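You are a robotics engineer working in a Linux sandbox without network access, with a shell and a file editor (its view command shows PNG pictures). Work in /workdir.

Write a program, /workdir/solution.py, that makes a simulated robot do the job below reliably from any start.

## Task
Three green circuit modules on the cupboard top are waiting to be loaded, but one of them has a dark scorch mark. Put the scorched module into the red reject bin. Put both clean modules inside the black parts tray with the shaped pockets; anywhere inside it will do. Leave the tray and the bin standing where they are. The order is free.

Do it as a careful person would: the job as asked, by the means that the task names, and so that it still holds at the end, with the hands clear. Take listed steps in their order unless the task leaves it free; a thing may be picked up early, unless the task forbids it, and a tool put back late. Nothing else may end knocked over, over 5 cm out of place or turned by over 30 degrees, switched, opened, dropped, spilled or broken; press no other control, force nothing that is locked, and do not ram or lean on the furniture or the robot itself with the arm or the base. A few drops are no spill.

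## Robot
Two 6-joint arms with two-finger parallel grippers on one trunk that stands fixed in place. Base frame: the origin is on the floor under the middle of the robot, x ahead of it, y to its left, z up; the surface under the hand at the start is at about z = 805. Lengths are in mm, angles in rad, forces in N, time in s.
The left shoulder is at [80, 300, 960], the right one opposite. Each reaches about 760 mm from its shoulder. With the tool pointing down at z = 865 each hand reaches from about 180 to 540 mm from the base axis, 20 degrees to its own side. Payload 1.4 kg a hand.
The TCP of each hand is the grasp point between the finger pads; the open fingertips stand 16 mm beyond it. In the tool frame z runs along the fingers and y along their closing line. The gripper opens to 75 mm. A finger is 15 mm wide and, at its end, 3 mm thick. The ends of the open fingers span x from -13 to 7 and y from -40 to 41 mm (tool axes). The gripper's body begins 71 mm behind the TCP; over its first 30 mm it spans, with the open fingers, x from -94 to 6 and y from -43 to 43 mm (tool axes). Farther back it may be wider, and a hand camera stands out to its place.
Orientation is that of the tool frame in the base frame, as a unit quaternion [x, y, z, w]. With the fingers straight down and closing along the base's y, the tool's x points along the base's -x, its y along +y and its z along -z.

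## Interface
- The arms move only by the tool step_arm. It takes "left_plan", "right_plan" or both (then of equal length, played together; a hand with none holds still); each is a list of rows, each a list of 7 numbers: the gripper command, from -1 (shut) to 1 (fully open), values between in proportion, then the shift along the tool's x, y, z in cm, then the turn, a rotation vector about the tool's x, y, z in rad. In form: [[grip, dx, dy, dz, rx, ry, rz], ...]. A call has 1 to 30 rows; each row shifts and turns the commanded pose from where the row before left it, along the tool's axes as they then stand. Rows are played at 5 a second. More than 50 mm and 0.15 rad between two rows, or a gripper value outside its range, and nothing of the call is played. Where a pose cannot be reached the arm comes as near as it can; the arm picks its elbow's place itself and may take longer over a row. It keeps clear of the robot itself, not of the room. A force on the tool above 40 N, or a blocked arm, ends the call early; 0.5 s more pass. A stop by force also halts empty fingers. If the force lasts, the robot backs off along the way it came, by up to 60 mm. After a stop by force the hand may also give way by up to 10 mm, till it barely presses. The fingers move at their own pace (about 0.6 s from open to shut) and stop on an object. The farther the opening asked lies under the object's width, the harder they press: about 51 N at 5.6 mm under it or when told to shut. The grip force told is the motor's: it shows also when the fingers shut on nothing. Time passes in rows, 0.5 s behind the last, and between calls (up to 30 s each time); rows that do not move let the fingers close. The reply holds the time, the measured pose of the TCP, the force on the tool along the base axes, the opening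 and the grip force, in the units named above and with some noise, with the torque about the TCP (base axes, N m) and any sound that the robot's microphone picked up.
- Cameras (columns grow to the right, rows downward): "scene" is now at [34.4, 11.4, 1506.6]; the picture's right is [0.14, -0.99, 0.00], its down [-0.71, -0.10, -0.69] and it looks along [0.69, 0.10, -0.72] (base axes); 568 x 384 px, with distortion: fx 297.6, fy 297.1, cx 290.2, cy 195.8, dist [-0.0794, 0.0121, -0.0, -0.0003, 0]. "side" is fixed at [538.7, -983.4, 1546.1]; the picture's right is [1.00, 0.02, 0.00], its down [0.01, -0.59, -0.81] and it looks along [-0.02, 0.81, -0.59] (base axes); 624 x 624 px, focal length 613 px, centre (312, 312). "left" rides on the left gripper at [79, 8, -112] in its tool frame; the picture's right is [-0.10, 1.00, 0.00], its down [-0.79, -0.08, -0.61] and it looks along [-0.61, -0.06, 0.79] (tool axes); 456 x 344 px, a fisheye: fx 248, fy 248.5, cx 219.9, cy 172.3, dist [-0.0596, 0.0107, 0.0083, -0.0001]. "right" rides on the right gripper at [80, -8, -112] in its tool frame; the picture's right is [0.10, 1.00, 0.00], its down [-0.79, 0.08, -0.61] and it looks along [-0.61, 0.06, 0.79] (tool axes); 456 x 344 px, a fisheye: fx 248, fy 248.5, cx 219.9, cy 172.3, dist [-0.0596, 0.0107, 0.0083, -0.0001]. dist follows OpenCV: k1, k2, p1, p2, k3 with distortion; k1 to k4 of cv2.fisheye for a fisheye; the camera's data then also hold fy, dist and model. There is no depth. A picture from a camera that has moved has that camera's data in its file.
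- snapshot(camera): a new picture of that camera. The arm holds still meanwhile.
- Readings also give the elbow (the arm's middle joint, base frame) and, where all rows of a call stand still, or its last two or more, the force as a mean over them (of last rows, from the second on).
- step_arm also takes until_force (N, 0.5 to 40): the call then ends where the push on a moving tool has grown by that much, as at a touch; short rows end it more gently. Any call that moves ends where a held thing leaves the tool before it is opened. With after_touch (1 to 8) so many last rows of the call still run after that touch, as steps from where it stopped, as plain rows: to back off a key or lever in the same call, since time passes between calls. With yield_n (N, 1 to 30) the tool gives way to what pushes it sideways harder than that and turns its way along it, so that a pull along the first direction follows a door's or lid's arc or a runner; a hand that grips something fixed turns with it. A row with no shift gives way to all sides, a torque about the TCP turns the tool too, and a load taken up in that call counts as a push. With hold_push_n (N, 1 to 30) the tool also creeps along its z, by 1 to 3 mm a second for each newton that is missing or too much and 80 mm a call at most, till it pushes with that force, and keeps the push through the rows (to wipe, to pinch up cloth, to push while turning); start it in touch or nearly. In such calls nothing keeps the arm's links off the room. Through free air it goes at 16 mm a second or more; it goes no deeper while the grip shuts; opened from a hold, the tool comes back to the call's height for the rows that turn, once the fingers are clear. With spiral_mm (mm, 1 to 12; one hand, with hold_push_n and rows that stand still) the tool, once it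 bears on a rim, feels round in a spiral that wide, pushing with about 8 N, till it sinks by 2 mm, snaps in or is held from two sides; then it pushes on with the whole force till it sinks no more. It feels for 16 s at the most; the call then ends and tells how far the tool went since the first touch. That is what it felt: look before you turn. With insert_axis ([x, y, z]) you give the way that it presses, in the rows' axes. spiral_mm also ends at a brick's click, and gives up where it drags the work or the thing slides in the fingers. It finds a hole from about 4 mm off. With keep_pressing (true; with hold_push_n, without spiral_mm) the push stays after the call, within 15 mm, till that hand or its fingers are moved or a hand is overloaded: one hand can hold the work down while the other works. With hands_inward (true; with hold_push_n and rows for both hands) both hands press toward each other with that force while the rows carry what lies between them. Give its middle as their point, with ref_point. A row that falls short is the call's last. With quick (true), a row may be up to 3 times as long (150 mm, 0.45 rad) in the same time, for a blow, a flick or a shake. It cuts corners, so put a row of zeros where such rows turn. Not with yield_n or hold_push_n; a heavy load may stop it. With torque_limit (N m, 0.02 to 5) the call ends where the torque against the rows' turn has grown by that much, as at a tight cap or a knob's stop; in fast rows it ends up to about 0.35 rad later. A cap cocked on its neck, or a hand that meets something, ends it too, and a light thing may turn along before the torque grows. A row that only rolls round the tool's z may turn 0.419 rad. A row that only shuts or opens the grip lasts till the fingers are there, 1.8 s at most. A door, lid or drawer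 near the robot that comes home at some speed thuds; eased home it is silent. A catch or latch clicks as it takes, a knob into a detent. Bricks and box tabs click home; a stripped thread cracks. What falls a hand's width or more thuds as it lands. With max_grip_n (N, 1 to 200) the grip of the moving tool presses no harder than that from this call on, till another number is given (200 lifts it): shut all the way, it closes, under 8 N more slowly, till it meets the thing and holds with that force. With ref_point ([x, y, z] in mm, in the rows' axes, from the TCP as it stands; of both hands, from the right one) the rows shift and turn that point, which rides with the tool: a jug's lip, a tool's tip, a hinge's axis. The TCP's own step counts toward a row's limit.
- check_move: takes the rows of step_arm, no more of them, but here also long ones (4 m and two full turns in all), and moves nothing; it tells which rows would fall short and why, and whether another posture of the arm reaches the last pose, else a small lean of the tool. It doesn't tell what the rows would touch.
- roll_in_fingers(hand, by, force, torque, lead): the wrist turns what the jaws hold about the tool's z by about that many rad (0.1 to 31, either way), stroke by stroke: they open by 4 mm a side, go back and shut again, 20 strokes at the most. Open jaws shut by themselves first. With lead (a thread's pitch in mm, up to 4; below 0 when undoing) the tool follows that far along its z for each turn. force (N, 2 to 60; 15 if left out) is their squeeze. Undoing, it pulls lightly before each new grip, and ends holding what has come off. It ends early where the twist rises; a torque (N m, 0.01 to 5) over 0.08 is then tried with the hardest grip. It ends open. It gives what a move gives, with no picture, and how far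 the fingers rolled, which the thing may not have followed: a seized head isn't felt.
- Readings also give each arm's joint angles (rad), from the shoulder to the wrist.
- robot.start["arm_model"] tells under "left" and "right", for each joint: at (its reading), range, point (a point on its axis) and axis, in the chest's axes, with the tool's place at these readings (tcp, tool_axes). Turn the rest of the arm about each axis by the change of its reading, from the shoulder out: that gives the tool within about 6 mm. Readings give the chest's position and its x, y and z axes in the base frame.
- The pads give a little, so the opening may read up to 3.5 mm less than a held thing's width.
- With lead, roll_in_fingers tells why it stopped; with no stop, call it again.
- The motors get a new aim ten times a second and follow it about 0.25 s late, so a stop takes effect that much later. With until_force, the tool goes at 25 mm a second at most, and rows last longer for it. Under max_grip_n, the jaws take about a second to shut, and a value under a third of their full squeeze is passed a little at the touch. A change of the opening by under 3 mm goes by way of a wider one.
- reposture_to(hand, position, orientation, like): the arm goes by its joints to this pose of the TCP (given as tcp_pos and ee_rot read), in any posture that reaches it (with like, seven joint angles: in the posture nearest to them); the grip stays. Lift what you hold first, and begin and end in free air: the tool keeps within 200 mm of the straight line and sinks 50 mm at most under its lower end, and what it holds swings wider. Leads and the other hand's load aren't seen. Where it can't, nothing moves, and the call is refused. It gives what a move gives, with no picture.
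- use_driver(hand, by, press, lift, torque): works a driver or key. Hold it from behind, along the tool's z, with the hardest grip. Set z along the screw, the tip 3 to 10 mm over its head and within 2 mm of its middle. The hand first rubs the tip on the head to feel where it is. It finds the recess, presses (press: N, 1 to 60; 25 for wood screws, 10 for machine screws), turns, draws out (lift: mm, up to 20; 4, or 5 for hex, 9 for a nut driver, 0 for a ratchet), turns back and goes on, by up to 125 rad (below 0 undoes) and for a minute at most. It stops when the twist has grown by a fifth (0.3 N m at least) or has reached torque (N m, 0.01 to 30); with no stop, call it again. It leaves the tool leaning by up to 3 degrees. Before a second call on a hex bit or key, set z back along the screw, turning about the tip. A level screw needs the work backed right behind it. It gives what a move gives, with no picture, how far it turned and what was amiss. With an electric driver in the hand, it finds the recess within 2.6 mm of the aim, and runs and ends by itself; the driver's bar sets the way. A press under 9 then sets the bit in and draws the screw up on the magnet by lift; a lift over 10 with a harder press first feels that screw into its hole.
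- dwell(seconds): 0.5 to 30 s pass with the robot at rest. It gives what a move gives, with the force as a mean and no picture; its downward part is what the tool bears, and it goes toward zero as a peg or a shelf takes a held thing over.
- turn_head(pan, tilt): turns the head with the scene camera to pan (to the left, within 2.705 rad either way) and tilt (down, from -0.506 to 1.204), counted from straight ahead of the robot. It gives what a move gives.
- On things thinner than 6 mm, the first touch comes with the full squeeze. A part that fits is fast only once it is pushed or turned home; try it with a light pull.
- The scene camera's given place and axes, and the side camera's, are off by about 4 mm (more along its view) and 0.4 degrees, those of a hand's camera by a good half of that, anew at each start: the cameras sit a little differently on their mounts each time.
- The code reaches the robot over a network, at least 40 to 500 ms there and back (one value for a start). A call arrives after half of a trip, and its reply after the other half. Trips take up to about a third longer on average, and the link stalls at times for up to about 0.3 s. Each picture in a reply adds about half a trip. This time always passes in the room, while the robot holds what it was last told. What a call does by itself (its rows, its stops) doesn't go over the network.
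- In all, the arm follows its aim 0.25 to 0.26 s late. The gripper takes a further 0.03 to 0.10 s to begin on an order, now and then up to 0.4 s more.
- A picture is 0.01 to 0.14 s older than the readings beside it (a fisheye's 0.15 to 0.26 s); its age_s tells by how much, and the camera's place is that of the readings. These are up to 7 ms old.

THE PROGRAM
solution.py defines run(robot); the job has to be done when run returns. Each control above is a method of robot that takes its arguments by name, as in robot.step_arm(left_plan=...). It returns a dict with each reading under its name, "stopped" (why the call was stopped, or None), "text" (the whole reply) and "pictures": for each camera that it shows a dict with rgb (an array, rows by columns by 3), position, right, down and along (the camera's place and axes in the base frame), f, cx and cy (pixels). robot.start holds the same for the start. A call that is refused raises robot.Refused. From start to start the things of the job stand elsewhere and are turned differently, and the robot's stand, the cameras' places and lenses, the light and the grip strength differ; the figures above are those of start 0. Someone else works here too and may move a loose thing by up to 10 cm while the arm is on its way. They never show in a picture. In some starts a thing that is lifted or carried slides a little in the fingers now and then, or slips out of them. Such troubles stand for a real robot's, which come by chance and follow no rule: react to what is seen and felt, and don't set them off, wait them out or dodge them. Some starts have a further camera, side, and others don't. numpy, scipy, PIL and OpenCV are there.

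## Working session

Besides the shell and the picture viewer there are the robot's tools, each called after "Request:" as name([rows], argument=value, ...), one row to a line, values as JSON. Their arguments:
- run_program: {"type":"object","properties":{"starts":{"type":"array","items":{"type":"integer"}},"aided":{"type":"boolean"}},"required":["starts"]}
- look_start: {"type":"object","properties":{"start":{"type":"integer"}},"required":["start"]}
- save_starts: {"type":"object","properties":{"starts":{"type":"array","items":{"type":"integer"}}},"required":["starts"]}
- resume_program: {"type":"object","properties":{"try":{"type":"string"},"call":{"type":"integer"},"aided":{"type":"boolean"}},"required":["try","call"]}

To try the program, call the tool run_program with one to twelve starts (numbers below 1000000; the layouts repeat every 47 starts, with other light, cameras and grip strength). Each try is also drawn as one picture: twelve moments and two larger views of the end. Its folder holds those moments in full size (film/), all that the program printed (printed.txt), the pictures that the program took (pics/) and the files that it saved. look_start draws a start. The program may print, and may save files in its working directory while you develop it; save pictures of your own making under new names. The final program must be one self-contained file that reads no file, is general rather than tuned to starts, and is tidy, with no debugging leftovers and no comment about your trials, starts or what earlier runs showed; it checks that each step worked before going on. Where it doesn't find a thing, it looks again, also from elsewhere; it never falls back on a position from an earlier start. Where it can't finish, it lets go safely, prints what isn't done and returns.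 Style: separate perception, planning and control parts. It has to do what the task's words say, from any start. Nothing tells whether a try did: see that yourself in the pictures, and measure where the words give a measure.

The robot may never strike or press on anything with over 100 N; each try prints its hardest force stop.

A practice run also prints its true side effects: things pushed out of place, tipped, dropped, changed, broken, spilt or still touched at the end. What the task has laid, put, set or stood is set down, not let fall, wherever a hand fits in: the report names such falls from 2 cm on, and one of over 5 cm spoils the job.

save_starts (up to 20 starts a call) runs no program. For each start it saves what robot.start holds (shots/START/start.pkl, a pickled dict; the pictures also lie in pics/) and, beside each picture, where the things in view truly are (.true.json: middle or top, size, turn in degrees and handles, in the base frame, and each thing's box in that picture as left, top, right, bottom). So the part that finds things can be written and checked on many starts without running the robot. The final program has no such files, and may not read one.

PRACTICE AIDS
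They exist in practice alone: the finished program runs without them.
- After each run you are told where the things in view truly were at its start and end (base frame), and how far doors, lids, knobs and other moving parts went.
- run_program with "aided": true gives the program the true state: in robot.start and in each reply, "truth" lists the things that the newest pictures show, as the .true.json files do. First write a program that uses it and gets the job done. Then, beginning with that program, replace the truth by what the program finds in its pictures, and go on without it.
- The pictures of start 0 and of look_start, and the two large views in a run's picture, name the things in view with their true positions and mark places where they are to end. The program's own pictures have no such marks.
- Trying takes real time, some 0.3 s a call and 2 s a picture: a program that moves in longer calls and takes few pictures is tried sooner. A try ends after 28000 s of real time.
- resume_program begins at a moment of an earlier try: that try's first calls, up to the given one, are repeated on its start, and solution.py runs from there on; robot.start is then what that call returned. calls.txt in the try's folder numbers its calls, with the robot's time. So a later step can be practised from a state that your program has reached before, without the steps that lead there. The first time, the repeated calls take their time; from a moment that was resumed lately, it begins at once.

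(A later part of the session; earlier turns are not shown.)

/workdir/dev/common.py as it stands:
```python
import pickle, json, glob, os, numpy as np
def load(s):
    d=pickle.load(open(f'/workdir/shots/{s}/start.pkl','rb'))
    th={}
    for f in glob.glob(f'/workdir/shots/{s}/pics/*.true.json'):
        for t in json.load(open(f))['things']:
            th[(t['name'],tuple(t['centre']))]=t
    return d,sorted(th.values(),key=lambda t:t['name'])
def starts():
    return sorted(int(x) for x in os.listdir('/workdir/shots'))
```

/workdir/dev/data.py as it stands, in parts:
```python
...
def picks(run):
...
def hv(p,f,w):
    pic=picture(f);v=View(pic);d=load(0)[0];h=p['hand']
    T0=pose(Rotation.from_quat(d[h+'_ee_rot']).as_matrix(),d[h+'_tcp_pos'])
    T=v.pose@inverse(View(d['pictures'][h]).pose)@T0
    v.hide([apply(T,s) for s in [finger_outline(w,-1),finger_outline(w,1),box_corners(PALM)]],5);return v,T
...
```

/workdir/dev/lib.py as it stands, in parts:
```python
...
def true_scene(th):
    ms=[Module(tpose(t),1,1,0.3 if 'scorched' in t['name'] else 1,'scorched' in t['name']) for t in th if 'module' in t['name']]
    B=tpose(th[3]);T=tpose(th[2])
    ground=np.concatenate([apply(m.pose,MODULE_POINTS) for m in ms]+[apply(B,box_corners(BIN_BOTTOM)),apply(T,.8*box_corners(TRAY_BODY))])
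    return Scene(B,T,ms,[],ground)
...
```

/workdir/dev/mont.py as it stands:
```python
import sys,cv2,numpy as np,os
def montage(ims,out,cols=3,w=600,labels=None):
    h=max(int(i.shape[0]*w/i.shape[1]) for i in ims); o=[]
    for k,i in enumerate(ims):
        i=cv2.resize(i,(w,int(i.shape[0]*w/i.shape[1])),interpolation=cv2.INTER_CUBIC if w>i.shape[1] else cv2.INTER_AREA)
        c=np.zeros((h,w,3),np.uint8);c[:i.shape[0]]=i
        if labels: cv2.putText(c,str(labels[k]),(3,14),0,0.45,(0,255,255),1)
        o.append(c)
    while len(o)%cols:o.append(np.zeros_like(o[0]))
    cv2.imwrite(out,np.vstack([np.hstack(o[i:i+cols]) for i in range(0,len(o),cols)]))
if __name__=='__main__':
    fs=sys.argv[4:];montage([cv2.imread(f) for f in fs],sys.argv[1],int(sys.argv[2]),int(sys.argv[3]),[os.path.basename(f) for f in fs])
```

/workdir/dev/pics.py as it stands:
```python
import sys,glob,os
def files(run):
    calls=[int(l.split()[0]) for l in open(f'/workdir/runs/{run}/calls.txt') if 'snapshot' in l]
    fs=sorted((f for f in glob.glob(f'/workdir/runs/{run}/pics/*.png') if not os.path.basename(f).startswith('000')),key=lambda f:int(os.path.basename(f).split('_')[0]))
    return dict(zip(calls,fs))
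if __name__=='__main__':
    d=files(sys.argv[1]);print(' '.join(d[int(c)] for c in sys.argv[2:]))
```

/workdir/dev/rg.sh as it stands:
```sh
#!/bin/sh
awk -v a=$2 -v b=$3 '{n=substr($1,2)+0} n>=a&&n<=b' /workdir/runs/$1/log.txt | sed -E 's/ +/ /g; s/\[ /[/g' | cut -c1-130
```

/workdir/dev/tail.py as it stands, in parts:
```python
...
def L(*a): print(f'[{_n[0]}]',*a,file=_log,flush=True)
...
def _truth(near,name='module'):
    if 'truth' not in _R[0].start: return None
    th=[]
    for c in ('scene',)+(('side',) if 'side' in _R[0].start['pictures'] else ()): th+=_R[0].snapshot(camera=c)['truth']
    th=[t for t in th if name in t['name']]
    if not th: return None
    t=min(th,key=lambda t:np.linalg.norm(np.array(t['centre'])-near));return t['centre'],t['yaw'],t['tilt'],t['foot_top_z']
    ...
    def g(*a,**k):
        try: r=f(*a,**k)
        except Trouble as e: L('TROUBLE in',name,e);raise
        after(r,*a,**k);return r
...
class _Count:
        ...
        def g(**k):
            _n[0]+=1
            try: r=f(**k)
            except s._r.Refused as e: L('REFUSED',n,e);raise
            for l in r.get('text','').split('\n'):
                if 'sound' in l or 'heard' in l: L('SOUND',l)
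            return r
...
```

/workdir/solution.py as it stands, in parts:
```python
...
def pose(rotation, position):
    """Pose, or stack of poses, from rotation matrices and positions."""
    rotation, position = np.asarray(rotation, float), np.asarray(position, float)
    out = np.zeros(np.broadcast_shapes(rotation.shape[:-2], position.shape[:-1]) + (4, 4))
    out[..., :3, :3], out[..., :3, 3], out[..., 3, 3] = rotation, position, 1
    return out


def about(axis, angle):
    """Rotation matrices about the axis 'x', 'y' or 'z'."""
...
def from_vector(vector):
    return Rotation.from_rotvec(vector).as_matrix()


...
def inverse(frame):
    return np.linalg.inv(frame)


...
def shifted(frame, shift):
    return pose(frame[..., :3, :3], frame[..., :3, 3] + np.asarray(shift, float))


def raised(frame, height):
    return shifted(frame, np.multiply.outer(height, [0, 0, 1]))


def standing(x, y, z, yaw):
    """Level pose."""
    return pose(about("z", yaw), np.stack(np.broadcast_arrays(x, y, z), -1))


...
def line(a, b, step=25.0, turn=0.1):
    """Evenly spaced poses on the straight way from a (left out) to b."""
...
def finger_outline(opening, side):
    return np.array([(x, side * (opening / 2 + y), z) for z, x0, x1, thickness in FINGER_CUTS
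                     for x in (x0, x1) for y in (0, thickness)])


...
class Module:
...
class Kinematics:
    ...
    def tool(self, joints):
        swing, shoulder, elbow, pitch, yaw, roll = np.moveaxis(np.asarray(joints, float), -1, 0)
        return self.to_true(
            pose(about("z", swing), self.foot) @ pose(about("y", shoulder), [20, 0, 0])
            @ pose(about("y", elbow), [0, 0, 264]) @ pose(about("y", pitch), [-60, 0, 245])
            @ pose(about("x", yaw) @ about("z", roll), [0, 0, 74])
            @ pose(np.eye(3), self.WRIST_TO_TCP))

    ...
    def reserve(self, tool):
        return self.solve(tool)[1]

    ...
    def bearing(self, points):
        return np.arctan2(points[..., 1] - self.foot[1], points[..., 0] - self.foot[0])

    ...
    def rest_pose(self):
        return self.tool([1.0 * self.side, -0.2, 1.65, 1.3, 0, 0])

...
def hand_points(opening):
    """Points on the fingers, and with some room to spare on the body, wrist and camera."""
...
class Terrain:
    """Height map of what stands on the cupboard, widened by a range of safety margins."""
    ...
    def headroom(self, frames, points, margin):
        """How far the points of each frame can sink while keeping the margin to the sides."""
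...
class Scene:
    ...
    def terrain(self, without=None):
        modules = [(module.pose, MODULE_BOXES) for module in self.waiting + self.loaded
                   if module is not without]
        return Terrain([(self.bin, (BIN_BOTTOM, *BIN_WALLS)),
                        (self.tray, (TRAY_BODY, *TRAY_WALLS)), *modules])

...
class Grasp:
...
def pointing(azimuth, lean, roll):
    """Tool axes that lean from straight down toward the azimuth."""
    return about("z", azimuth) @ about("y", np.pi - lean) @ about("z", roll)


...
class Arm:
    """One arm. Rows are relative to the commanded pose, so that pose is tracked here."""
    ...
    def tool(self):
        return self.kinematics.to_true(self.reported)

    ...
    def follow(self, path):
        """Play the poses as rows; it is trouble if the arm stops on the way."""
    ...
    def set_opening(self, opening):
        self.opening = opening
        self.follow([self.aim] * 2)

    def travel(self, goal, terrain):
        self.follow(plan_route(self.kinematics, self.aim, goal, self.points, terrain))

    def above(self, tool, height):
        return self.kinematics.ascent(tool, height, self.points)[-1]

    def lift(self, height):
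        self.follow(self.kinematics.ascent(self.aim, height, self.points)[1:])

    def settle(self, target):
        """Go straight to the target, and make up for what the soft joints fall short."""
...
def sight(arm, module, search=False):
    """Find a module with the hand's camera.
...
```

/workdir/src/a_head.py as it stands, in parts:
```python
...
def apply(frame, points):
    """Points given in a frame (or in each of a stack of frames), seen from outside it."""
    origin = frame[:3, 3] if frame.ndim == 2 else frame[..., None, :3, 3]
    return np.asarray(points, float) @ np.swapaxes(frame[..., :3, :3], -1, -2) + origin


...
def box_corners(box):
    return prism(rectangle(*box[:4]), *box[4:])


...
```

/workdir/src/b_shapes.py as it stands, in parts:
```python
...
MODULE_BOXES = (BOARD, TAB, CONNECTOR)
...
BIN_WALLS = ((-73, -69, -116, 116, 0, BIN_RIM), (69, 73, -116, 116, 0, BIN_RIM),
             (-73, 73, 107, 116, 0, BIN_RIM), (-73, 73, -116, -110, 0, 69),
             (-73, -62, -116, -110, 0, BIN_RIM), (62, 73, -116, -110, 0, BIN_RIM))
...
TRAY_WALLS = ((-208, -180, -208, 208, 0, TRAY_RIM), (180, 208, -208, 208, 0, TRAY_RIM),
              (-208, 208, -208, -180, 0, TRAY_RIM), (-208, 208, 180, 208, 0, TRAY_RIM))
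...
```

```bash
cd /workdir && sh dev/rg.sh 022_start21 8 99; python3 dev/mont.py view/g.png 3 600 $(python3 dev/pics.py 021_start21 13 15 18) $(python3 dev/pics.py 022_start21 12 14 17)
```

```text
[8] move 2 [444.1 -176.8 827.1] lag [0. 0.9 6.6] F [0.6, 0.2, 2.0] w 59.0
[9] move 4 [444.6 -176.1 821.3] lag [0.5 1.6 16.8] F [-0.8, -0.5, 10.0] w 58.9
[11] move 2 [445.7 -175.5 821.3] lag [1.6 2.2 16.8] F [-0.9, -0.1, 8.3] w 53.4
[13] move 4 [438.8 -177.6 850.6] lag [-5.3 0.1 -8.9] F [0.2, -0.4, -4.1] w 53.4
[14] fingers m0.84 [1.8 1.6 0.4 0.2 -3.2 -1.1]
[14] hold slid 5.28972723511308 w 53.4
[14] tips [-16.8 32.5 0.6]
[15] move 29 [648.4 -196.4 1058.2] lag [-1.7 -1.5 -0.5] F [2.8, 0.1, 1.1] w 53.4
[16] [633.5 -213.1 1028.3] ([634.0, -211.0, 1022.0], -84.0, 53, [965.0, 1078.0])
[17] fingers m0.67 [-0.9 1.3 0.3 -0.3 0.9 -0.1]
[17] hold slid 1.3844272710281018 w 53.4
[18] move 1 [647.5 -196.7 1059.7] lag [-0.9 -1.5 -9.8] F [-8.2, -1.3, -4.1] w 53.4
[19] move 1 [648.1 -196.3 1039.6] lag [-0.3 -1.1 -19.9] F [10.7, 1.6, 3.6] w 53.4
[20] [632.8 -211.9 1011. ] ([633.0, -211.0, 1003.0], -84.0, 51, [948.0, 1059.0])
[21] fingers m0.68 [-0.2 -0.2 -0.5 -0.2 -0.2 -0.2]
[21] hold slid 0.6658233946905803 w 53.4
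[22] move 1 [647.9 -198.3 1072.9] lag [-0.5 -3.1 3.4] F [0.7, 0.5, -0.5] w 53.4
[23] move 1 [647.2 -197.3 1035.2] lag [-1.2 -2.1 -24.3] F [14.0, 2.3, 4.2] w 53.4
[24] [631.6 -213.2 1007.1] ([632.0, -211.0, 999.0], -84.0, 51, [943.0, 1054.0])
[25] fingers m0.69 [0. 0.5 0.2 -0.3 -0.1 -0. ]
[25] hold slid 0.6752344578636524 w 53.4
[26] move 1 [647.5 -196.9 1075.1] lag [-0.9 -1.7 5.6] F [-12.6, -3.0, -5.8] w 53.4
[27] move 1 [647.7 -196.4 1038.5] lag [-0.7 -1.2 -21. ] F [10.0, 2.0, 2.9] w 53.4Traceback (most recent call last):
  File "/workdir/dev/pics.py", line 7, in <module>
    d=files(sys.argv[1]);print(' '.join(d[int(c)] for c in sys.argv[2:]))
                               ~~~~~~~~^^^^^^^^^^^^^^^^^^^^^^^^^^^^^^^^^
  File "/workdir/dev/pics.py", line 7, in <genexpr>
    d=files(sys.argv[1]);print(' '.join(d[int(c)] for c in sys.argv[2:]))
                                        ~^^^^^^^^
KeyError: 13
Traceback (most recent call last):
  File "/workdir/dev/pics.py", line 7, in <module>
    d=files(sys.argv[1]);print(' '.join(d[int(c)] for c in sys.argv[2:]))
                               ~~~~~~~~^^^^^^^^^^^^^^^^^^^^^^^^^^^^^^^^^
  File "/workdir/dev/pics.py", line 7, in <genexpr>
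    d=files(sys.argv[1]);print(' '.join(d[int(c)] for c in sys.argv[2:]))
                                        ~^^^^^^^^
KeyError: 14
Traceback (most recent call last):
  File "/workdir/dev/mont.py", line 12, in <module>
    fs=sys.argv[4:];montage([cv2.imread(f) for f in fs],sys.argv[1],int(sys.argv[2]),int(sys.argv[3]),[os.path.basename(f) for f in fs])
                    ~~~~~~~^^^^^^^^^^^^^^^^^^^^^^^^^^^^^^^^^^^^^^^^^^^^^^^^^^^^^^^^^^^^^^^^^^^^^^^^^^^^^^^^^^^^^^^^^^^^^^^^^^^^^^^^^^^^^
  File "/workdir/dev/mont.py", line 3, in montage
    h=max(int(i.shape[0]*w/i.shape[1]) for i in ims); o=[]
ValueError: max() iterable argument is empty
```

View /workdir/view/g.png

```text
The path /workdir/view/g.png does not exist. Please provide a valid path.
```

```bash
cd /workdir && cat > dev/x11.py <<'E'
def run(robot):
  _R[0]=robot=_Count(robot);arm=Arm(robot,'right');k=arm.kinematics;arm.command=k.rest_pose()
  m=Module(standing(433,-142,805,np.radians(177.2)),1,1,.3,True)
  for KIND in ('pinch','pinchE','tab','seat','old'):
    sc=Scene(standing(655,-185,805,np.radians(3)),standing(513,370,805,np.radians(69)),[m],[],None);ter=sc.terrain(m)
    q,tips,w={'old':(1,(-16,44.5,18),45.5),'seat':(1,(-16,44.5,20),45.5),'tab':(1,(-16,30,6),53.4),'pinch':(2,(-10,44.5,14.5),15.5),'pinchE':(2,(-32,44.5,14.5),15.5)}[KIND]
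    axes=about('z',q*np.pi/2)@about('y',np.pi);g=Grasp(pose(axes,np.array(tips)-16*axes[:,2]),w,0);T=m.pose@g.tool
    arm.opening=g.opening;arm.travel(arm.above(T,60),sc.terrain());sight(arm,m,True);arm.follow(line(arm.aim,arm.above(T,24),12));sight(arm,m);arm.settle(T);sight(arm,m);arm.settle(T)
    if KIND in('tab','seat'):
        arm.set_opening(w+5.5);arm.follow(line(arm.aim,raised(arm.aim,-16),4))
    arm.set_opening(0);arm.held=inverse(arm.tool)@m.pose
    arm.lift(65 if KIND in('tab','seat') else 55);c=m.pose[:3,3];L('TEST',KIND,arm.width,_truth(c))
    for d,n in ((.5,3),(.8,3),(1.0,3),(1.2,3),(1.4,3),(1.7,3),(2,3),(3,3)):
        r=robot.step_arm(right_plan=[[2*(w+d)/75-1,0,0,0,0,0,0]]*n+[[-1,0,0,0,0,0,0]]*2);t=_truth(c);L('TEST  ',d,r['right_width'],t)
        if t[3][0]<807: break
    arm.set_opening(g.opening);arm.held=None;arm.lift(40);t=_truth(c);L('TEST end',t)
    if t[2]>5: break
    m.pose=standing(t[0][0],t[0][1],805,np.radians(t[1]))
E
cat src/*.py dev/tail.py dev/x11.py > solution.py
```

```text
(no output)
```

Request:
resume_program(try="016_start21", call=42, aided=true)

```text
start 21: the program ran to its end; ended at 165 s after 85 calls; force stops 0; side effects: none; picture: runs/023_start21/film.png
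truly, at the start (base frame, mm): scorched control module middle [433.0, -142.0, 820.0], turned 177.0 degrees; red reject bin middle [660.0, -184.0, 867.0], turned 3.0 degrees; control module middle [412.0, 5.0, 820.0], turned 13.0 degrees; high parts tray middle [517.0, 371.0, 847.0], turned 69.0 degrees; control module middle [658.0, -2.0, 820.0], turned -92.0 degrees
truly, at the end (base frame, mm): scorched control module middle [411.0, -146.0, 820.0], turned 180.0 degrees; red reject bin middle [660.0, -184.0, 867.0], turned 3.0 degrees; control module middle [406.0, 11.0, 820.0], turned 13.0 degrees; high parts tray middle [517.0, 371.0, 847.0], turned 69.0 degrees; control module middle [658.0, -2.0, 820.0], turned -92.0 degrees
```

```bash
cd /workdir && grep -E "TEST|TROU" runs/023_start21/log.txt; tail -5 runs/023_start21/printed.txt
```

```text
[10] TEST pinch 15.8 ([429.0, -142.0, 858.0], 178.0, 2, [841.0, 874.0])
[12] TEST   0.5 0.1 ([428.0, -142.0, 820.0], 176.0, 0, [805.0, 835.0])
[15] TEST end ([428.0, -142.0, 820.0], 176.0, 0, [805.0, 835.0])
[25] TEST pinchE 15.8 ([426.0, -144.0, 858.0], 176.0, 2, [842.0, 875.0])
[27] TEST   0.5 0.0 ([424.0, -142.0, 820.0], 175.0, 0, [805.0, 835.0])
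[30] TEST end ([424.0, -142.0, 820.0], 175.0, 0, [805.0, 835.0])
[46] TEST tab 53.2 ([420.0, -143.0, 863.0], 175.0, 2, [845.0, 880.0])
[48] TEST   0.5 0.0 ([420.0, -140.0, 820.0], 177.0, 0, [805.0, 835.0])
[51] TEST end ([420.0, -140.0, 820.0], 177.0, 0, [805.0, 835.0])
[64] TEST seat 45.7 ([414.0, -143.0, 860.0], 178.0, 3, [842.0, 878.0])
[66] TEST   0.5 0.0 ([411.0, -145.0, 820.0], 177.0, 0, [805.0, 835.0])
[69] TEST end ([411.0, -145.0, 820.0], 177.0, 0, [805.0, 835.0])
[80] TEST old 45.7 ([407.0, -146.0, 860.0], 177.0, 2, [844.0, 877.0])
[82] TEST   0.5 0.1 ([411.0, -146.0, 820.0], 180.0, 0, [805.0, 835.0])
[85] TEST end ([411.0, -146.0, 820.0], 180.0, 0, [805.0, 835.0])
```

```bash
cd /workdir && python3 - <<'E'
s=open('dev/x11.py').read()
a=s.index("    for d,n in");b=s.index("    arm.set_opening(g.opening);arm.held=None")
s=s[:a]+"""    for f in (20,12,8,5,3,2,1.4,1):
        r=robot.step_arm(right_plan=[[-1,0,0,0,0,0,0],[-1,0,0,-.2,0,0,0],[-1,0,0,.2,0,0,0],[-1,0,0,0,0,0,0]],max_grip_n=f);t=_truth(c);L('TEST  ',f,r['right_width'],r['right_gripper_force'],t)
        if t[3][0]<807: break
    robot.step_arm(right_plan=[[1,0,0,0,0,0,0]],max_grip_n=200)
"""+s[b:]
open('dev/x11.py','w').write(s)
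E
cat src/*.py dev/tail.py dev/x11.py > solution.py
```

```text
(no output)
```

Request:
resume_program(try="016_start21", call=42, aided=true)

```text
start 21: the program crashed; ended at 219 s after 136 calls; force stops 0; side effects: none; picture: runs/024_start21/film.png
truly, at the start (base frame, mm): scorched control module middle [433.0, -142.0, 820.0], turned 177.0 degrees; red reject bin middle [660.0, -184.0, 867.0], turned 3.0 degrees; control module middle [412.0, 5.0, 820.0], turned 13.0 degrees; high parts tray middle [517.0, 371.0, 847.0], turned 69.0 degrees; control module middle [658.0, -2.0, 820.0], turned -92.0 degrees
truly, at the end (base frame, mm): scorched control module middle [411.0, -166.0, 820.0], turned 177.0 degrees; red reject bin middle [660.0, -184.0, 867.0], turned 3.0 degrees; control module middle [406.0, 11.0, 820.0], turned 13.0 degrees; high parts tray middle [517.0, 371.0, 847.0], turned 69.0 degrees; control module middle [658.0, -2.0, 820.0], turned -92.0 degrees
Traceback (most recent call last):
  File "solution.py", line 1568, in run
    arm.lift(65 if KIND in('tab','seat') else 55);c=m.pose[:3,3];L('TEST',KIND,arm.width,_truth(c))
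    ~~~~~~~~^^^^^^^^^^^^^^^^^^^^^^^^^^^^^^^^^^^^^
  File "solution.py", line 1178, in lift
    self.follow(self.kinematics.ascent(self.aim, height, self.points)[1:])
    ~~~~~~~~~~~^^^^^^^^^^^^^^^^^^^^^^^^^^^^^^^^^^^^^^^^^^^^^^^^^^^^^^^^^^^
  File "solution.py", line 1504, in g
    try: r=f(*a,**k)
           ~^^^^^^^^
  File "solution.py", line 1165, in follow
    raise Trouble(f"the {self.name} arm stopped: {self.reading['stopped']}")
<run_path>.Trouble: the right arm stopped: stopped in row 4 (right hand): the held thing left the tool; the commanded pose is now the measured one
```

```bash
cd /workdir && grep -E "TEST|TROU" runs/024_start21/log.txt; tail -5 runs/024_start21/printed.txt
```

```text
[10] TEST pinch 15.8 ([429.0, -142.0, 857.0], 178.0, 2, [841.0, 874.0])
[12] TEST   20 15.9 19.6 ([430.0, -142.0, 860.0], 178.0, 2, [844.0, 876.0])
[14] TEST   12 15.9 12.3 ([430.0, -142.0, 860.0], 178.0, 1, [844.0, 876.0])
[16] TEST   8 15.9 11.6 ([430.0, -142.0, 861.0], 178.0, 1, [844.0, 877.0])
[18] TEST   5 16.0 5.5 ([430.0, -142.0, 861.0], 178.0, 1, [845.0, 877.0])
[20] TEST   3 16.0 6.7 ([429.0, -142.0, 861.0], 178.0, 2, [845.0, 878.0])
[22] TEST   2 16.0 6.4 ([429.0, -142.0, 862.0], 178.0, 2, [845.0, 878.0])
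[24] TEST   1.4 16.0 5.7 ([430.0, -142.0, 862.0], 178.0, 1, [845.0, 878.0])
[26] TEST   1 16.0 6.1 ([430.0, -142.0, 861.0], 178.0, 1, [845.0, 877.0])
[30] TEST end ([428.0, -142.0, 820.0], 176.0, 0, [805.0, 835.0])
[40] TEST pinchE 15.7 ([425.0, -144.0, 861.0], 176.0, 1, [845.0, 877.0])
[42] TEST   20 15.9 19.6 ([426.0, -144.0, 862.0], 176.0, 1, [846.0, 878.0])
[44] TEST   12 16.0 12.1 ([426.0, -144.0, 862.0], 176.0, 1, [846.0, 879.0])
[46] TEST   8 16.0 11.7 ([426.0, -144.0, 863.0], 176.0, 1, [846.0, 879.0])
[48] TEST   5 16.0 6.4 ([426.0, -144.0, 863.0], 176.0, 1, [846.0, 879.0])
[50] TEST   3 16.0 6.3 ([426.0, -144.0, 863.0], 176.0, 1, [847.0, 880.0])
[52] TEST   2 16.0 6.5 ([427.0, -144.0, 863.0], 176.0, 1, [847.0, 879.0])
[54] TEST   1.4 16.0 5.7 ([426.0, -144.0, 863.0], 176.0, 1, [847.0, 879.0])
[56] TEST   1 16.0 5.7 ([427.0, -144.0, 865.0], 176.0, 1, [848.0, 881.0])
[60] TEST end ([424.0, -142.0, 820.0], 174.0, 0, [805.0, 835.0])
[71] TEST tab 53.4 ([417.0, -144.0, 860.0], 174.0, 2, [843.0, 877.0])
[73] TEST   20 53.9 20.1 ([417.0, -144.0, 863.0], 174.0, 2, [846.0, 880.0])
[75] TEST   12 54.0 12.4 ([417.0, -144.0, 863.0], 174.0, 2, [846.0, 880.0])
[77] TEST   8 54.0 12.6 ([417.0, -144.0, 863.0], 173.0, 2, [846.0, 880.0])
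[79] TEST   5 54.2 6.0 ([419.0, -144.0, 863.0], 173.0, 4, [843.0, 882.0])
[81] TEST   3 54.2 5.8 ([419.0, -144.0, 863.0], 173.0, 4, [843.0, 882.0])
[83] TEST   2 54.2 6.8 ([419.0, -144.0, 863.0], 173.0, 4, [843.0, 882.0])
[85] TEST   1.4 54.2 5.9 ([418.0, -145.0, 863.0], 173.0, 6, [840.0, 885.0])
[87] TEST   1 54.2 5.8 ([418.0, -145.0, 863.0], 173.0, 6, [841.0, 885.0])
[91] TEST end ([419.0, -150.0, 820.0], 175.0, 0, [805.0, 835.0])
[104] TEST seat 45.6 ([412.0, -150.0, 860.0], 175.0, 2, [843.0, 877.0])
[106] TEST   20 45.9 19.8 ([413.0, -150.0, 863.0], 175.0, 3, [845.0, 880.0])
[108] TEST   12 45.9 12.0 ([413.0, -150.0, 862.0], 175.0, 3, [844.0, 881.0])
[110] TEST   8 45.9 12.3 ([413.0, -150.0, 863.0], 175.0, 3, [844.0, 881.0])
[112] TEST   5 45.9 6.4 ([415.0, -151.0, 859.0], 174.0, 7, [836.0, 882.0])
[114] TEST   3 45.9 6.0 ([415.0, -151.0, 858.0], 174.0, 8, [834.0, 882.0])
[116] TEST   2 45.9 5.6 ([414.0, -151.0, 858.0], 174.0, 9, [833.0, 883.0])
[118] TEST   1.4 45.9 5.8 ([414.0, -152.0, 857.0], 174.0, 10, [830.0, 883.0])
[120] TEST   1 46.0 5.7 ([414.0, -152.0, 855.0], 174.0, 12, [827.0, 883.0])
[124] TEST end ([415.0, -158.0, 820.0], 175.0, 0, [805.0, 835.0])
[136] TROUBLE in follow the right arm stopped: stopped in row 4 (right hand): the held thing left the tool; the commanded pose is now the measured one
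    try: r=f(*a,**k)
           ~^^^^^^^^
  File "solution.py", line 1165, in follow
    raise Trouble(f"the {self.name} arm stopped: {self.reading['stopped']}")
<run_path>.Trouble: the right arm stopped: stopped in row 4 (right hand): the held thing left the tool; the commanded pose is now the measured one
```

```bash
cd /workdir && sh dev/rg.sh 016_start21 481 483; grep -h -A14 "PLAN Slide" runs/015_start8/log.txt runs/016_start1[02]/log.txt | grep -E "PLAN|wait" | cut -c1-120; sed -n 1,12p runs/024_start21/log.txt >/dev/null; sh dev/rg.sh 024_start21 129 137; cd dev; (OMP_NUM_THREADS=1 python3 t4.py 0 4 5 7 8 10 > o1.txt & OMP_NUM_THREADS=1 python3 t4.py 12 21 25 29 31 33 > o2.txt; wait); cat o1.txt o2.txt
```

```text
[481] move 22 [196.7 -519.9 1071.4] lag [2.1 -1.5 1. ] F [1.0, -1.4, 1.7] w 74.9
[482] SURVEY bin [660.7 -186.6 805. 1.8] tray [515.2 365.8 805. 68.5]
[482] wait [488.4 84.3 805. -54.8] m0.87 s1.00 sh0.95 t0
[482] load [438.6 374.4 865.3 114.5] m0.84 s1.00 sh0.91 t1
[482] PLAN none
[100] PLAN Slide right c [721.3 -26.9 805.   87.7] $16 [-166.2  -69.1   -0. ]
[81] PLAN Slide left c [ 638.5   24.1  805.  -150. ] $9 [-126.7   34.3   -0. ]
[84] PLAN Slide left c [ 691.8   -4.2  805.  -164.7] $14 [-171.7   54.2   -0. ]
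[129] move 3 [427.1 -203.3 841.7] lag [-0.7 2. 6.1] F [-0.1, 0.1, 2.6] w 74.9
[130] move 1 [426.3 -203.3 837.9] lag [-1.4 2.4 4.5] F [3.4, 0.2, 0.2] w 74.9
[130] settle err [-0.7 0.5 -1.1] ang 0.4 lead [0.7 -1.9 -5.6] res 30
[131] align m0.83 s0.83 [0.3 -2.7 1. -1.2 0.8 0.1]
[131] sight shift [1.3 -2.2 1.9] skew [1.7 -5.3 1.9]
[132] move 1 [426.4 -205.2 837.4] lag [-2. 1.3 3.1] F [-1.9, 0.5, 1.4] w 74.9
[133] move 1 [425.7 -204.4 837.6] lag [-3.3 0.9 2.1] F [-2.8, -0.4, 0.8] w 74.9
[134] move 1 [427. -203.9 838.6] lag [-3.1 0.9 2. ] F [-3.7, -1.4, 0.0] w 74.9
[134] settle err [-0.1 -0.1 -0.4] ang 1.3 lead [3. -1. -2.4] res 29
[135] move 2 [427.8 -203.6 838.9] lag [-2.3 1.2 2.3] F [-0.1, -0.8, 1.0] w 45.5
[136] TROUBLE in follow the right arm stopped: stopped in row 4 (right hand): the held thing left the tool; the commanded pose is 
0  | S r endA+0 $21 [drop 0 tilt 48 m22] | c r pinch+0 $34 STAGE | c l pinch2+24 $11 | c r pinch+42 $55 STAGE | c l pinch+34 $17 6s
4  | S r deep+0 $53 [drop 0 tilt 68 m20] | c r endA+0 $41 STAGE | c l pinch+34 $15 | c r endB+42 $39 5s
5  | S r endA+0 $28 [drop 0 tilt 64 m26] | c r endB+34 $24 | c r endB+42 $48 5s
7  | c l pinch-25 $16 | S r pinch+12 $20 [drop -0 tilt 25 m18] | c l endB+42 $47 4s
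8  | c l pinch2+12 $6 | S r pinch+0 $46 STAGE | S r endA+0 $23 [drop 0 tilt 62 m26] | c r SLIDE 180 t52 $16 | c l endB+42 $27 9s
10  | S r pinch2+24 $33 [drop 0 tilt 37 m16] | c l endB+12 $12 | c l SLIDE 132 t33 $9 | c l pinch2+42 $29 6s
12  | S r pinch2-12 $22 [drop -0 tilt 52 m26] | c l pinch2+12 $7 | c r SLIDE 180 t47 $16 | c r pinch2+42 $49 STAGE | c l pinch+24 $17 6s
21  | c l pinch+0 $4 | S r pinch2+12 $11 [drop 0 tilt 22 m22] | c l SLIDE 158 t47 $13 | c l SLIDE 52 t1 $1 | c l pinch+12 $15 6s
25  | S r pinch2+0 $16 [drop -0 tilt 31 m24] | c l pinch-25 $19 | c l SLIDE 153 t57 $22 | c l endA+34 $23 5s
29  | S r endA+0 $25 [drop -0 tilt 48 m20] | c l pinch+34 $18 | c r SLIDE 179 t44 $12 | c r SLIDE 102 t2 $1 | c l SLIDE 174 t24 $16 | c r SLIDE 59 t6 $6 | c r SLIDE 85 t0 $5 | c r SLIDE 50 t0 $7 10s
31  | S r endA-12 $30 [drop 0 tilt 63 m22] | c l pinch2+0 $4 | c l SLIDE 177 t43 $11 | c l endB+12 $13 6s
33  | c l pinch+12 $7 | S r pinch2+0 $17 [drop 0 tilt 31 m24] | c r SLIDE 180 t55 $18 | c r endA+34 $44 STAGE | c l pinch+24 $12 6s
```

```bash
cd /workdir/dev && cat > t15.py <<'E'
from lib import *
import sys
from mont import montage
def plot(sc,extra=()):
    im=np.full((450,750,3),255,np.uint8)
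    def px(p): return np.c_[375-p[:,1]/2,500-p[:,0]/2].astype(np.int32)
    cv2.fillConvexPoly(im,cv2.convexHull(px(sc.ground)),(225,225,225))
    for F,bs,c in [(sc.bin,BIN_WALLS,(0,0,255)),(sc.tray,TRAY_WALLS,(0,0,0))]+[(m.pose,MODULE_BOXES,(0,80,160) if m.scorched else (0,160,0)) for m in sc.waiting+sc.loaded]+[(F,MODULE_BOXES,(255,0,0)) for F in extra]:
        for b in bs: cv2.polylines(im,[px(apply(F,box_corners(b)[:4]))],True,c,1)
    for y in (-300,300):
        for r in (520,660): cv2.circle(im,tuple(map(int,px(np.array([[60,y]]))[0])),r//2,(200,150,150),1)
    return im
if __name__=='__main__':
    S=list(map(int,sys.argv[1:]));montage([plot(true_scene(load(s)[1])) for s in S],'../view/plan.png',3,600,list(map(str,S)))
E
python3 t15.py 8 12 21 25 29 33; cd ..; python3 dev/mont.py view/sc.png 3 600 $(for s in 8 12 21 25 29 33; do ls shots/$s/pics/*scene.png; done)
```

```text
(no output)
```

View /workdir/view/plan.png

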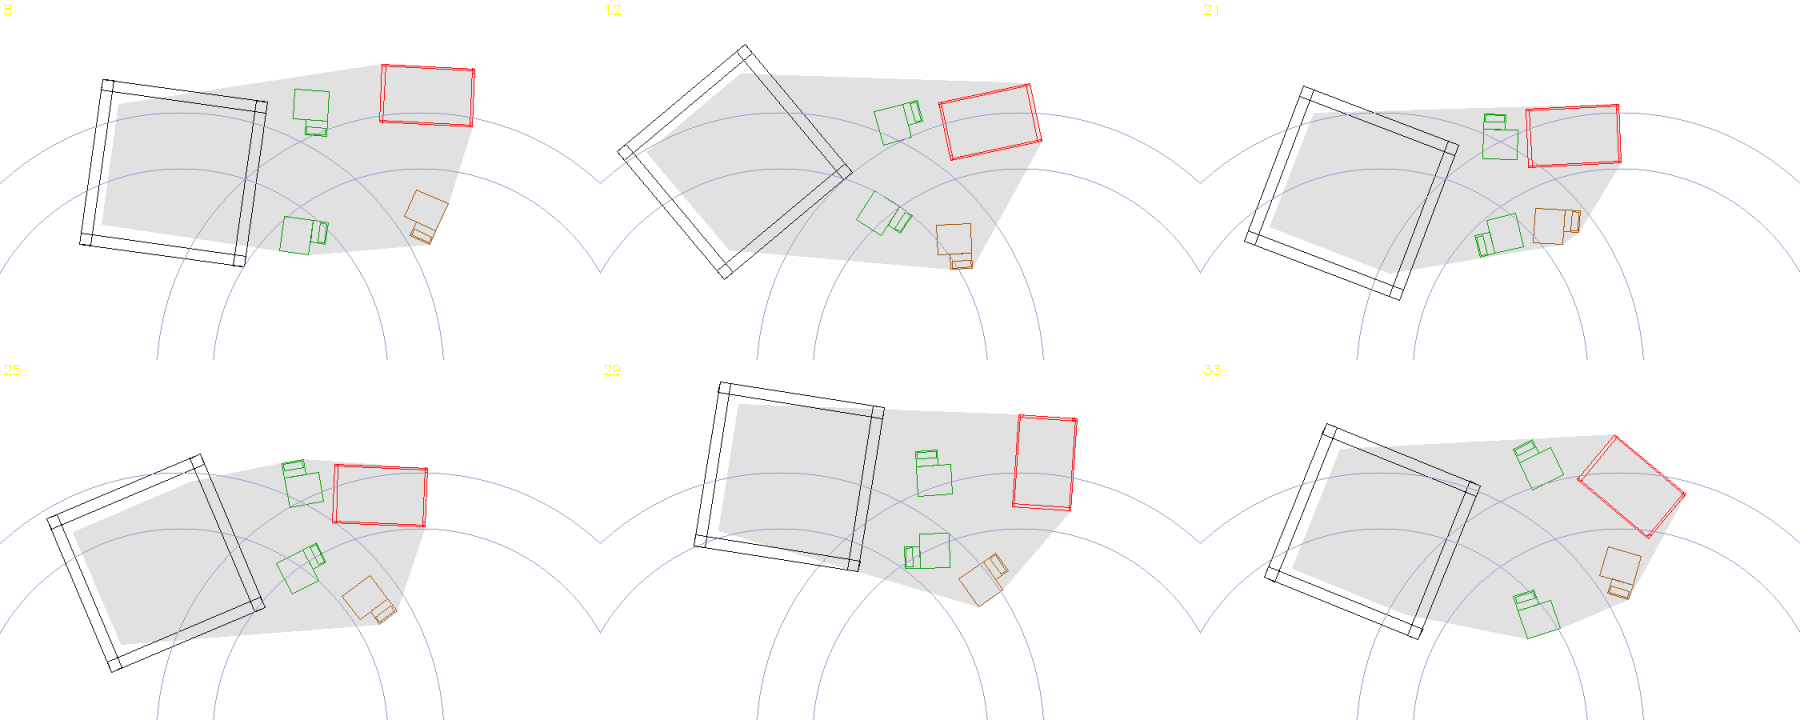

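View /workdir/view/sc.png

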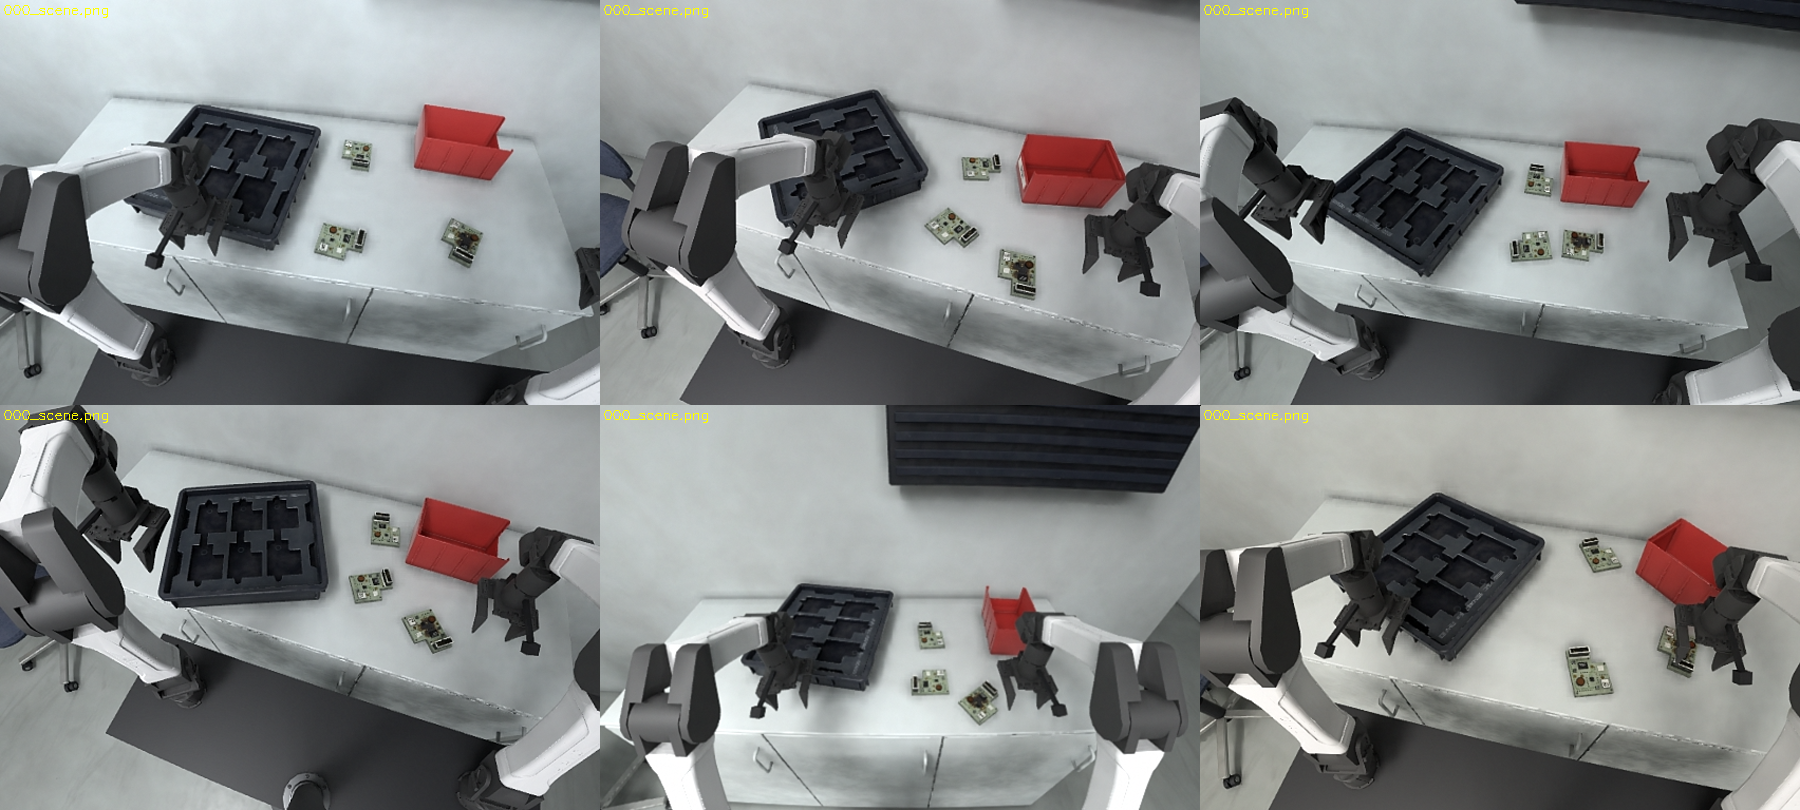

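```bash
cd /workdir/dev && cat > t16.py <<'E'
from data import *
for r in sorted(os.listdir('/workdir/runs')):
    if not 9<=int(r[:3])<=16: continue
    for p in picks(r):
        if p['grasp'].startswith('[') and p['looks']:
            v,T=hv(p,*p['looks'][0]);print(r,p['hand'],p['pose'][:2,3],'lean %.0f'%np.degrees(np.arccos(-T[2,2])),'up in tool',T[2,:3],p['looks'][0][0].split('/')[-1])
E
python3 t16.py; cd ..; grep TEST runs/01[89]*/log.txt runs/020*/log.txt; sh dev/rg.sh 016_start21 402 411
```

```text
009_start3 left [594.9  60.7] lean 19 up in tool [ 0.1   0.3  -0.95] 110_left.png
009_start6 left [648.7  90.3] lean 29 up in tool [ 0.17  0.45 -0.88] 081_left.png
015_start8 right [721.3 -26.9] lean 52 up in tool [ 0.08  0.78 -0.62] 121_right.png
016_start10 left [638.5  24.1] lean 34 up in tool [ 0.13  0.55 -0.83] 101_left.png
016_start12 left [691.8  -4.2] lean 48 up in tool [ 0.2   0.72 -0.67] 103_left.png
016_start21 left [653.8  -3.3] lean 47 up in tool [-0.6  -0.42 -0.68] 115_left.png
016_start21 left [655.2  -3.6] lean 47 up in tool [-0.61 -0.41 -0.68] 159_left.png
016_start21 left [656.   -3.8] lean 48 up in tool [-0.61 -0.43 -0.66] 203_left.png
016_start21 left [657.1  -3.6] lean 49 up in tool [-0.62 -0.42 -0.66] 244_left.png
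016_start21 left [657.1  -2.9] lean 48 up in tool [-0.61 -0.42 -0.67] 286_left.png
016_start21 left [659.8  -3.2] lean 49 up in tool [-0.64 -0.41 -0.66] 327_left.png
016_start21 left [661.1  -3.1] lean 49 up in tool [-0.64 -0.41 -0.65] 367_left.png
016_start21 left [663.5  -3.7] lean 48 up in tool [-0.53 -0.52 -0.68] 407_left.png
016_start21 left [664.8  -3.9] lean 51 up in tool [-0.72 -0.27 -0.63] 446_left.png
016_start21 left [595.3  22.8] lean 20 up in tool [ 0.07  0.34 -0.94] 486_left.png
runs/020_start21/log.txt:[10] TEST 0.72 0 0 res -11.52299483115985 [-6.  7.  0.] -93.0
runs/020_start21/log.txt:[17] TEST 0.9 1.57 0 res 52.42334033680864 [2. 4. 0.] -94.0
[402] SURVEY bin [661.1 -186.5 805. 1.4] tray [514.8 367.3 805. 68.6]
[402] wait [664.8 -3.9 805. -93.3] m0.86 s1.00 sh0.95 t0
[402] load [438.5 374.2 865.4 114.7] m0.86 s1.00 sh0.90 t1
[402] PLAN Slide left c [664.8 -3.9 805. -93.3] $14 [-163.7 55.7 -0. ]
[404] move 31 [654.1 4.9 890. ] lag [0.1 -0.7 6.8] F [-7.9, 4.4, -0.4] w 0.0
[405] align m0.80 s0.92 [-4. 3.3 -1.1 0.6 0.3 0.8]
[405] align m0.80 s0.92 [2.2 0.7 -1.1 0.6 0.3 0.8]
[405] sight shift [-1. 1.6 -7.4] skew [-0.5 1.5 -0.6]
[406] move 5 [654.8 2.9 848.6] lag [0.8 -3.2 13.5] F [1.5, -1.4, 2.1] w 0.0
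[407] move 1 [654.6 4.6 840. ] lag [1.2 -3.7 11.3] F [1.2, -0.5, 2.6] w 0.0
[407] settle err [0.6 -1. 0.8] ang 0.7 lead [-0.7 2.6 -10.5] res 28
[408] move 6 [661.5 2.8 830.6] lag [8.1 -5.5 26.9] F [-0.6, 0.0, 4.3] w 0.0
[409] move 25 [485.7 65.6 818.9] lag [14.9 -4.8 15.2] F [7.3, -2.1, -0.7] w 0.0
[410] move 5 [469.5 73.4 867.9] lag [-1.3 3. -5.8] F [-0.7, 0.4, -2.5] w 0.0
```

```bash
cd /workdir && cat > dev/x12.py <<'E'
def run(robot):
    _R[0]=robot=_Count(robot);arm=Arm(robot,'right');k=arm.kinematics;arm.opening=0;arm.command=k.rest_pose()
    k.shift=np.array([-2.9,-3,1.5]);k.skew=pose(from_vector(np.radians([1.5,-4,1.8])),[0,0,0])
    tips=np.concatenate([finger_outline(0,s)[:4] for s in (-1,1)]);c=np.array([433,-142,820.]);yaw=177
    for lean,roll in product((.75,.3),(0,.7,-.7,1.4,-1.4,1.9,-1.9)):
        M=standing(c[0],c[1],805,np.radians(yaw))
        ter=Terrain([(standing(659,-186,805,.04),BIN_WALLS),(standing(515,367,805,1.2),TRAY_WALLS),(M,MODULE_BOXES)])
        b=k.bearing(c);u=np.array([np.cos(b),np.sin(b),0])*(-1 if c[0]>440 else 1);ax=pointing(b,lean,roll);lo=tips[(tips@ax[2]).argmin()]
        T=pose(ax,apply(M,[-4,-8,12])-ax@lo);own=ter.headroom(T,hand_points(0),6)
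        try:
            arm.travel(arm.above(T,40),ter);arm.settle(arm.above(T,6));arm.follow(line(arm.aim,raised(arm.aim,-28),5));p0=arm.tool[:3,3];z=apply(arm.tool,lo)[2]
            arm.follow(line(arm.aim,shifted(arm.aim,60*u),8));d=(arm.tool[:3,3]-p0)@u
        except Trouble: d=z=0
        arm.lift(70);t=_truth(c);L('TEST',lean,roll,'res %.0f room %.0f dir %.0f tipz %.0f hand %.0f module %.0f'%(k.reserve(T),own,u[0],z,d,(t[0]-c)@u),t[1]);c=np.array(t[0]);yaw=t[1]
E
cat src/*.py dev/tail.py dev/x12.py > solution.py
```

```text
(no output)
```

Request:
resume_program(try="016_start21", call=42, aided=true)

```text
start 21: the program ran to its end; ended at 288 s after 108 calls; force stops 0; side effects: none; picture: runs/025_start21/film.png
truly, at the start (base frame, mm): scorched control module middle [433.0, -142.0, 820.0], turned 177.0 degrees; red reject bin middle [660.0, -184.0, 867.0], turned 3.0 degrees; control module middle [412.0, 5.0, 820.0], turned 13.0 degrees; high parts tray middle [517.0, 371.0, 847.0], turned 69.0 degrees; control module middle [658.0, -2.0, 820.0], turned -92.0 degrees
truly, at the end (base frame, mm): scorched control module middle [438.0, -160.0, 820.0], turned 171.0 degrees; red reject bin middle [660.0, -184.0, 867.0], turned 3.0 degrees; control module middle [406.0, 11.0, 820.0], turned 13.0 degrees; high parts tray middle [517.0, 371.0, 847.0], turned 69.0 degrees; control module middle [658.0, -2.0, 820.0], turned -92.0 degrees
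```

```bash
cd /workdir && grep -E "TEST|TROU" runs/025_start21/log.txt; tail -5 runs/025_start21/printed.txt
```

```text
[7] TEST 0.75 0 res 55 room 2 dir 1 tipz 822 hand 56 module 69 177.0
[14] TEST 0.75 0.7 res 81 room 2 dir -1 tipz 821 hand 47 module 39 179.0
[21] TEST 0.75 -0.7 res 65 room 2 dir -1 tipz 823 hand 46 module 41 179.0
[27] TEST 0.75 1.4 res 29 room 2 dir 1 tipz 820 hand 59 module 61 -180.0
[37] TEST 0.75 -1.4 res 60 room 2 dir -1 tipz 823 hand 49 module 37 -174.0
[45] TEST 0.75 1.9 res 25 room 2 dir -1 tipz 823 hand 52 module 46 -176.0
[55] TEST 0.75 -1.9 res 13 room 2 dir 1 tipz 824 hand 55 module 41 168.0
[62] TEST 0.3 0 res 79 room 2 dir -1 tipz 817 hand 14 module 52 169.0
[69] TEST 0.3 0.7 res 84 room 2 dir 1 tipz 816 hand 59 module 59 169.0
[77] TEST 0.3 -0.7 res 80 room 2 dir -1 tipz 817 hand 17 module 50 170.0
[84] TEST 0.3 1.4 res 70 room 2 dir 1 tipz 817 hand 56 module 59 169.0
[92] TEST 0.3 -1.4 res 76 room 2 dir -1 tipz 819 hand 29 module 52 175.0
[100] TEST 0.3 1.9 res 27 room 2 dir 1 tipz 819 hand 57 module 66 173.0
[108] TEST 0.3 -1.9 res 23 room 2 dir -1 tipz 821 hand 38 module 40 171.0
```

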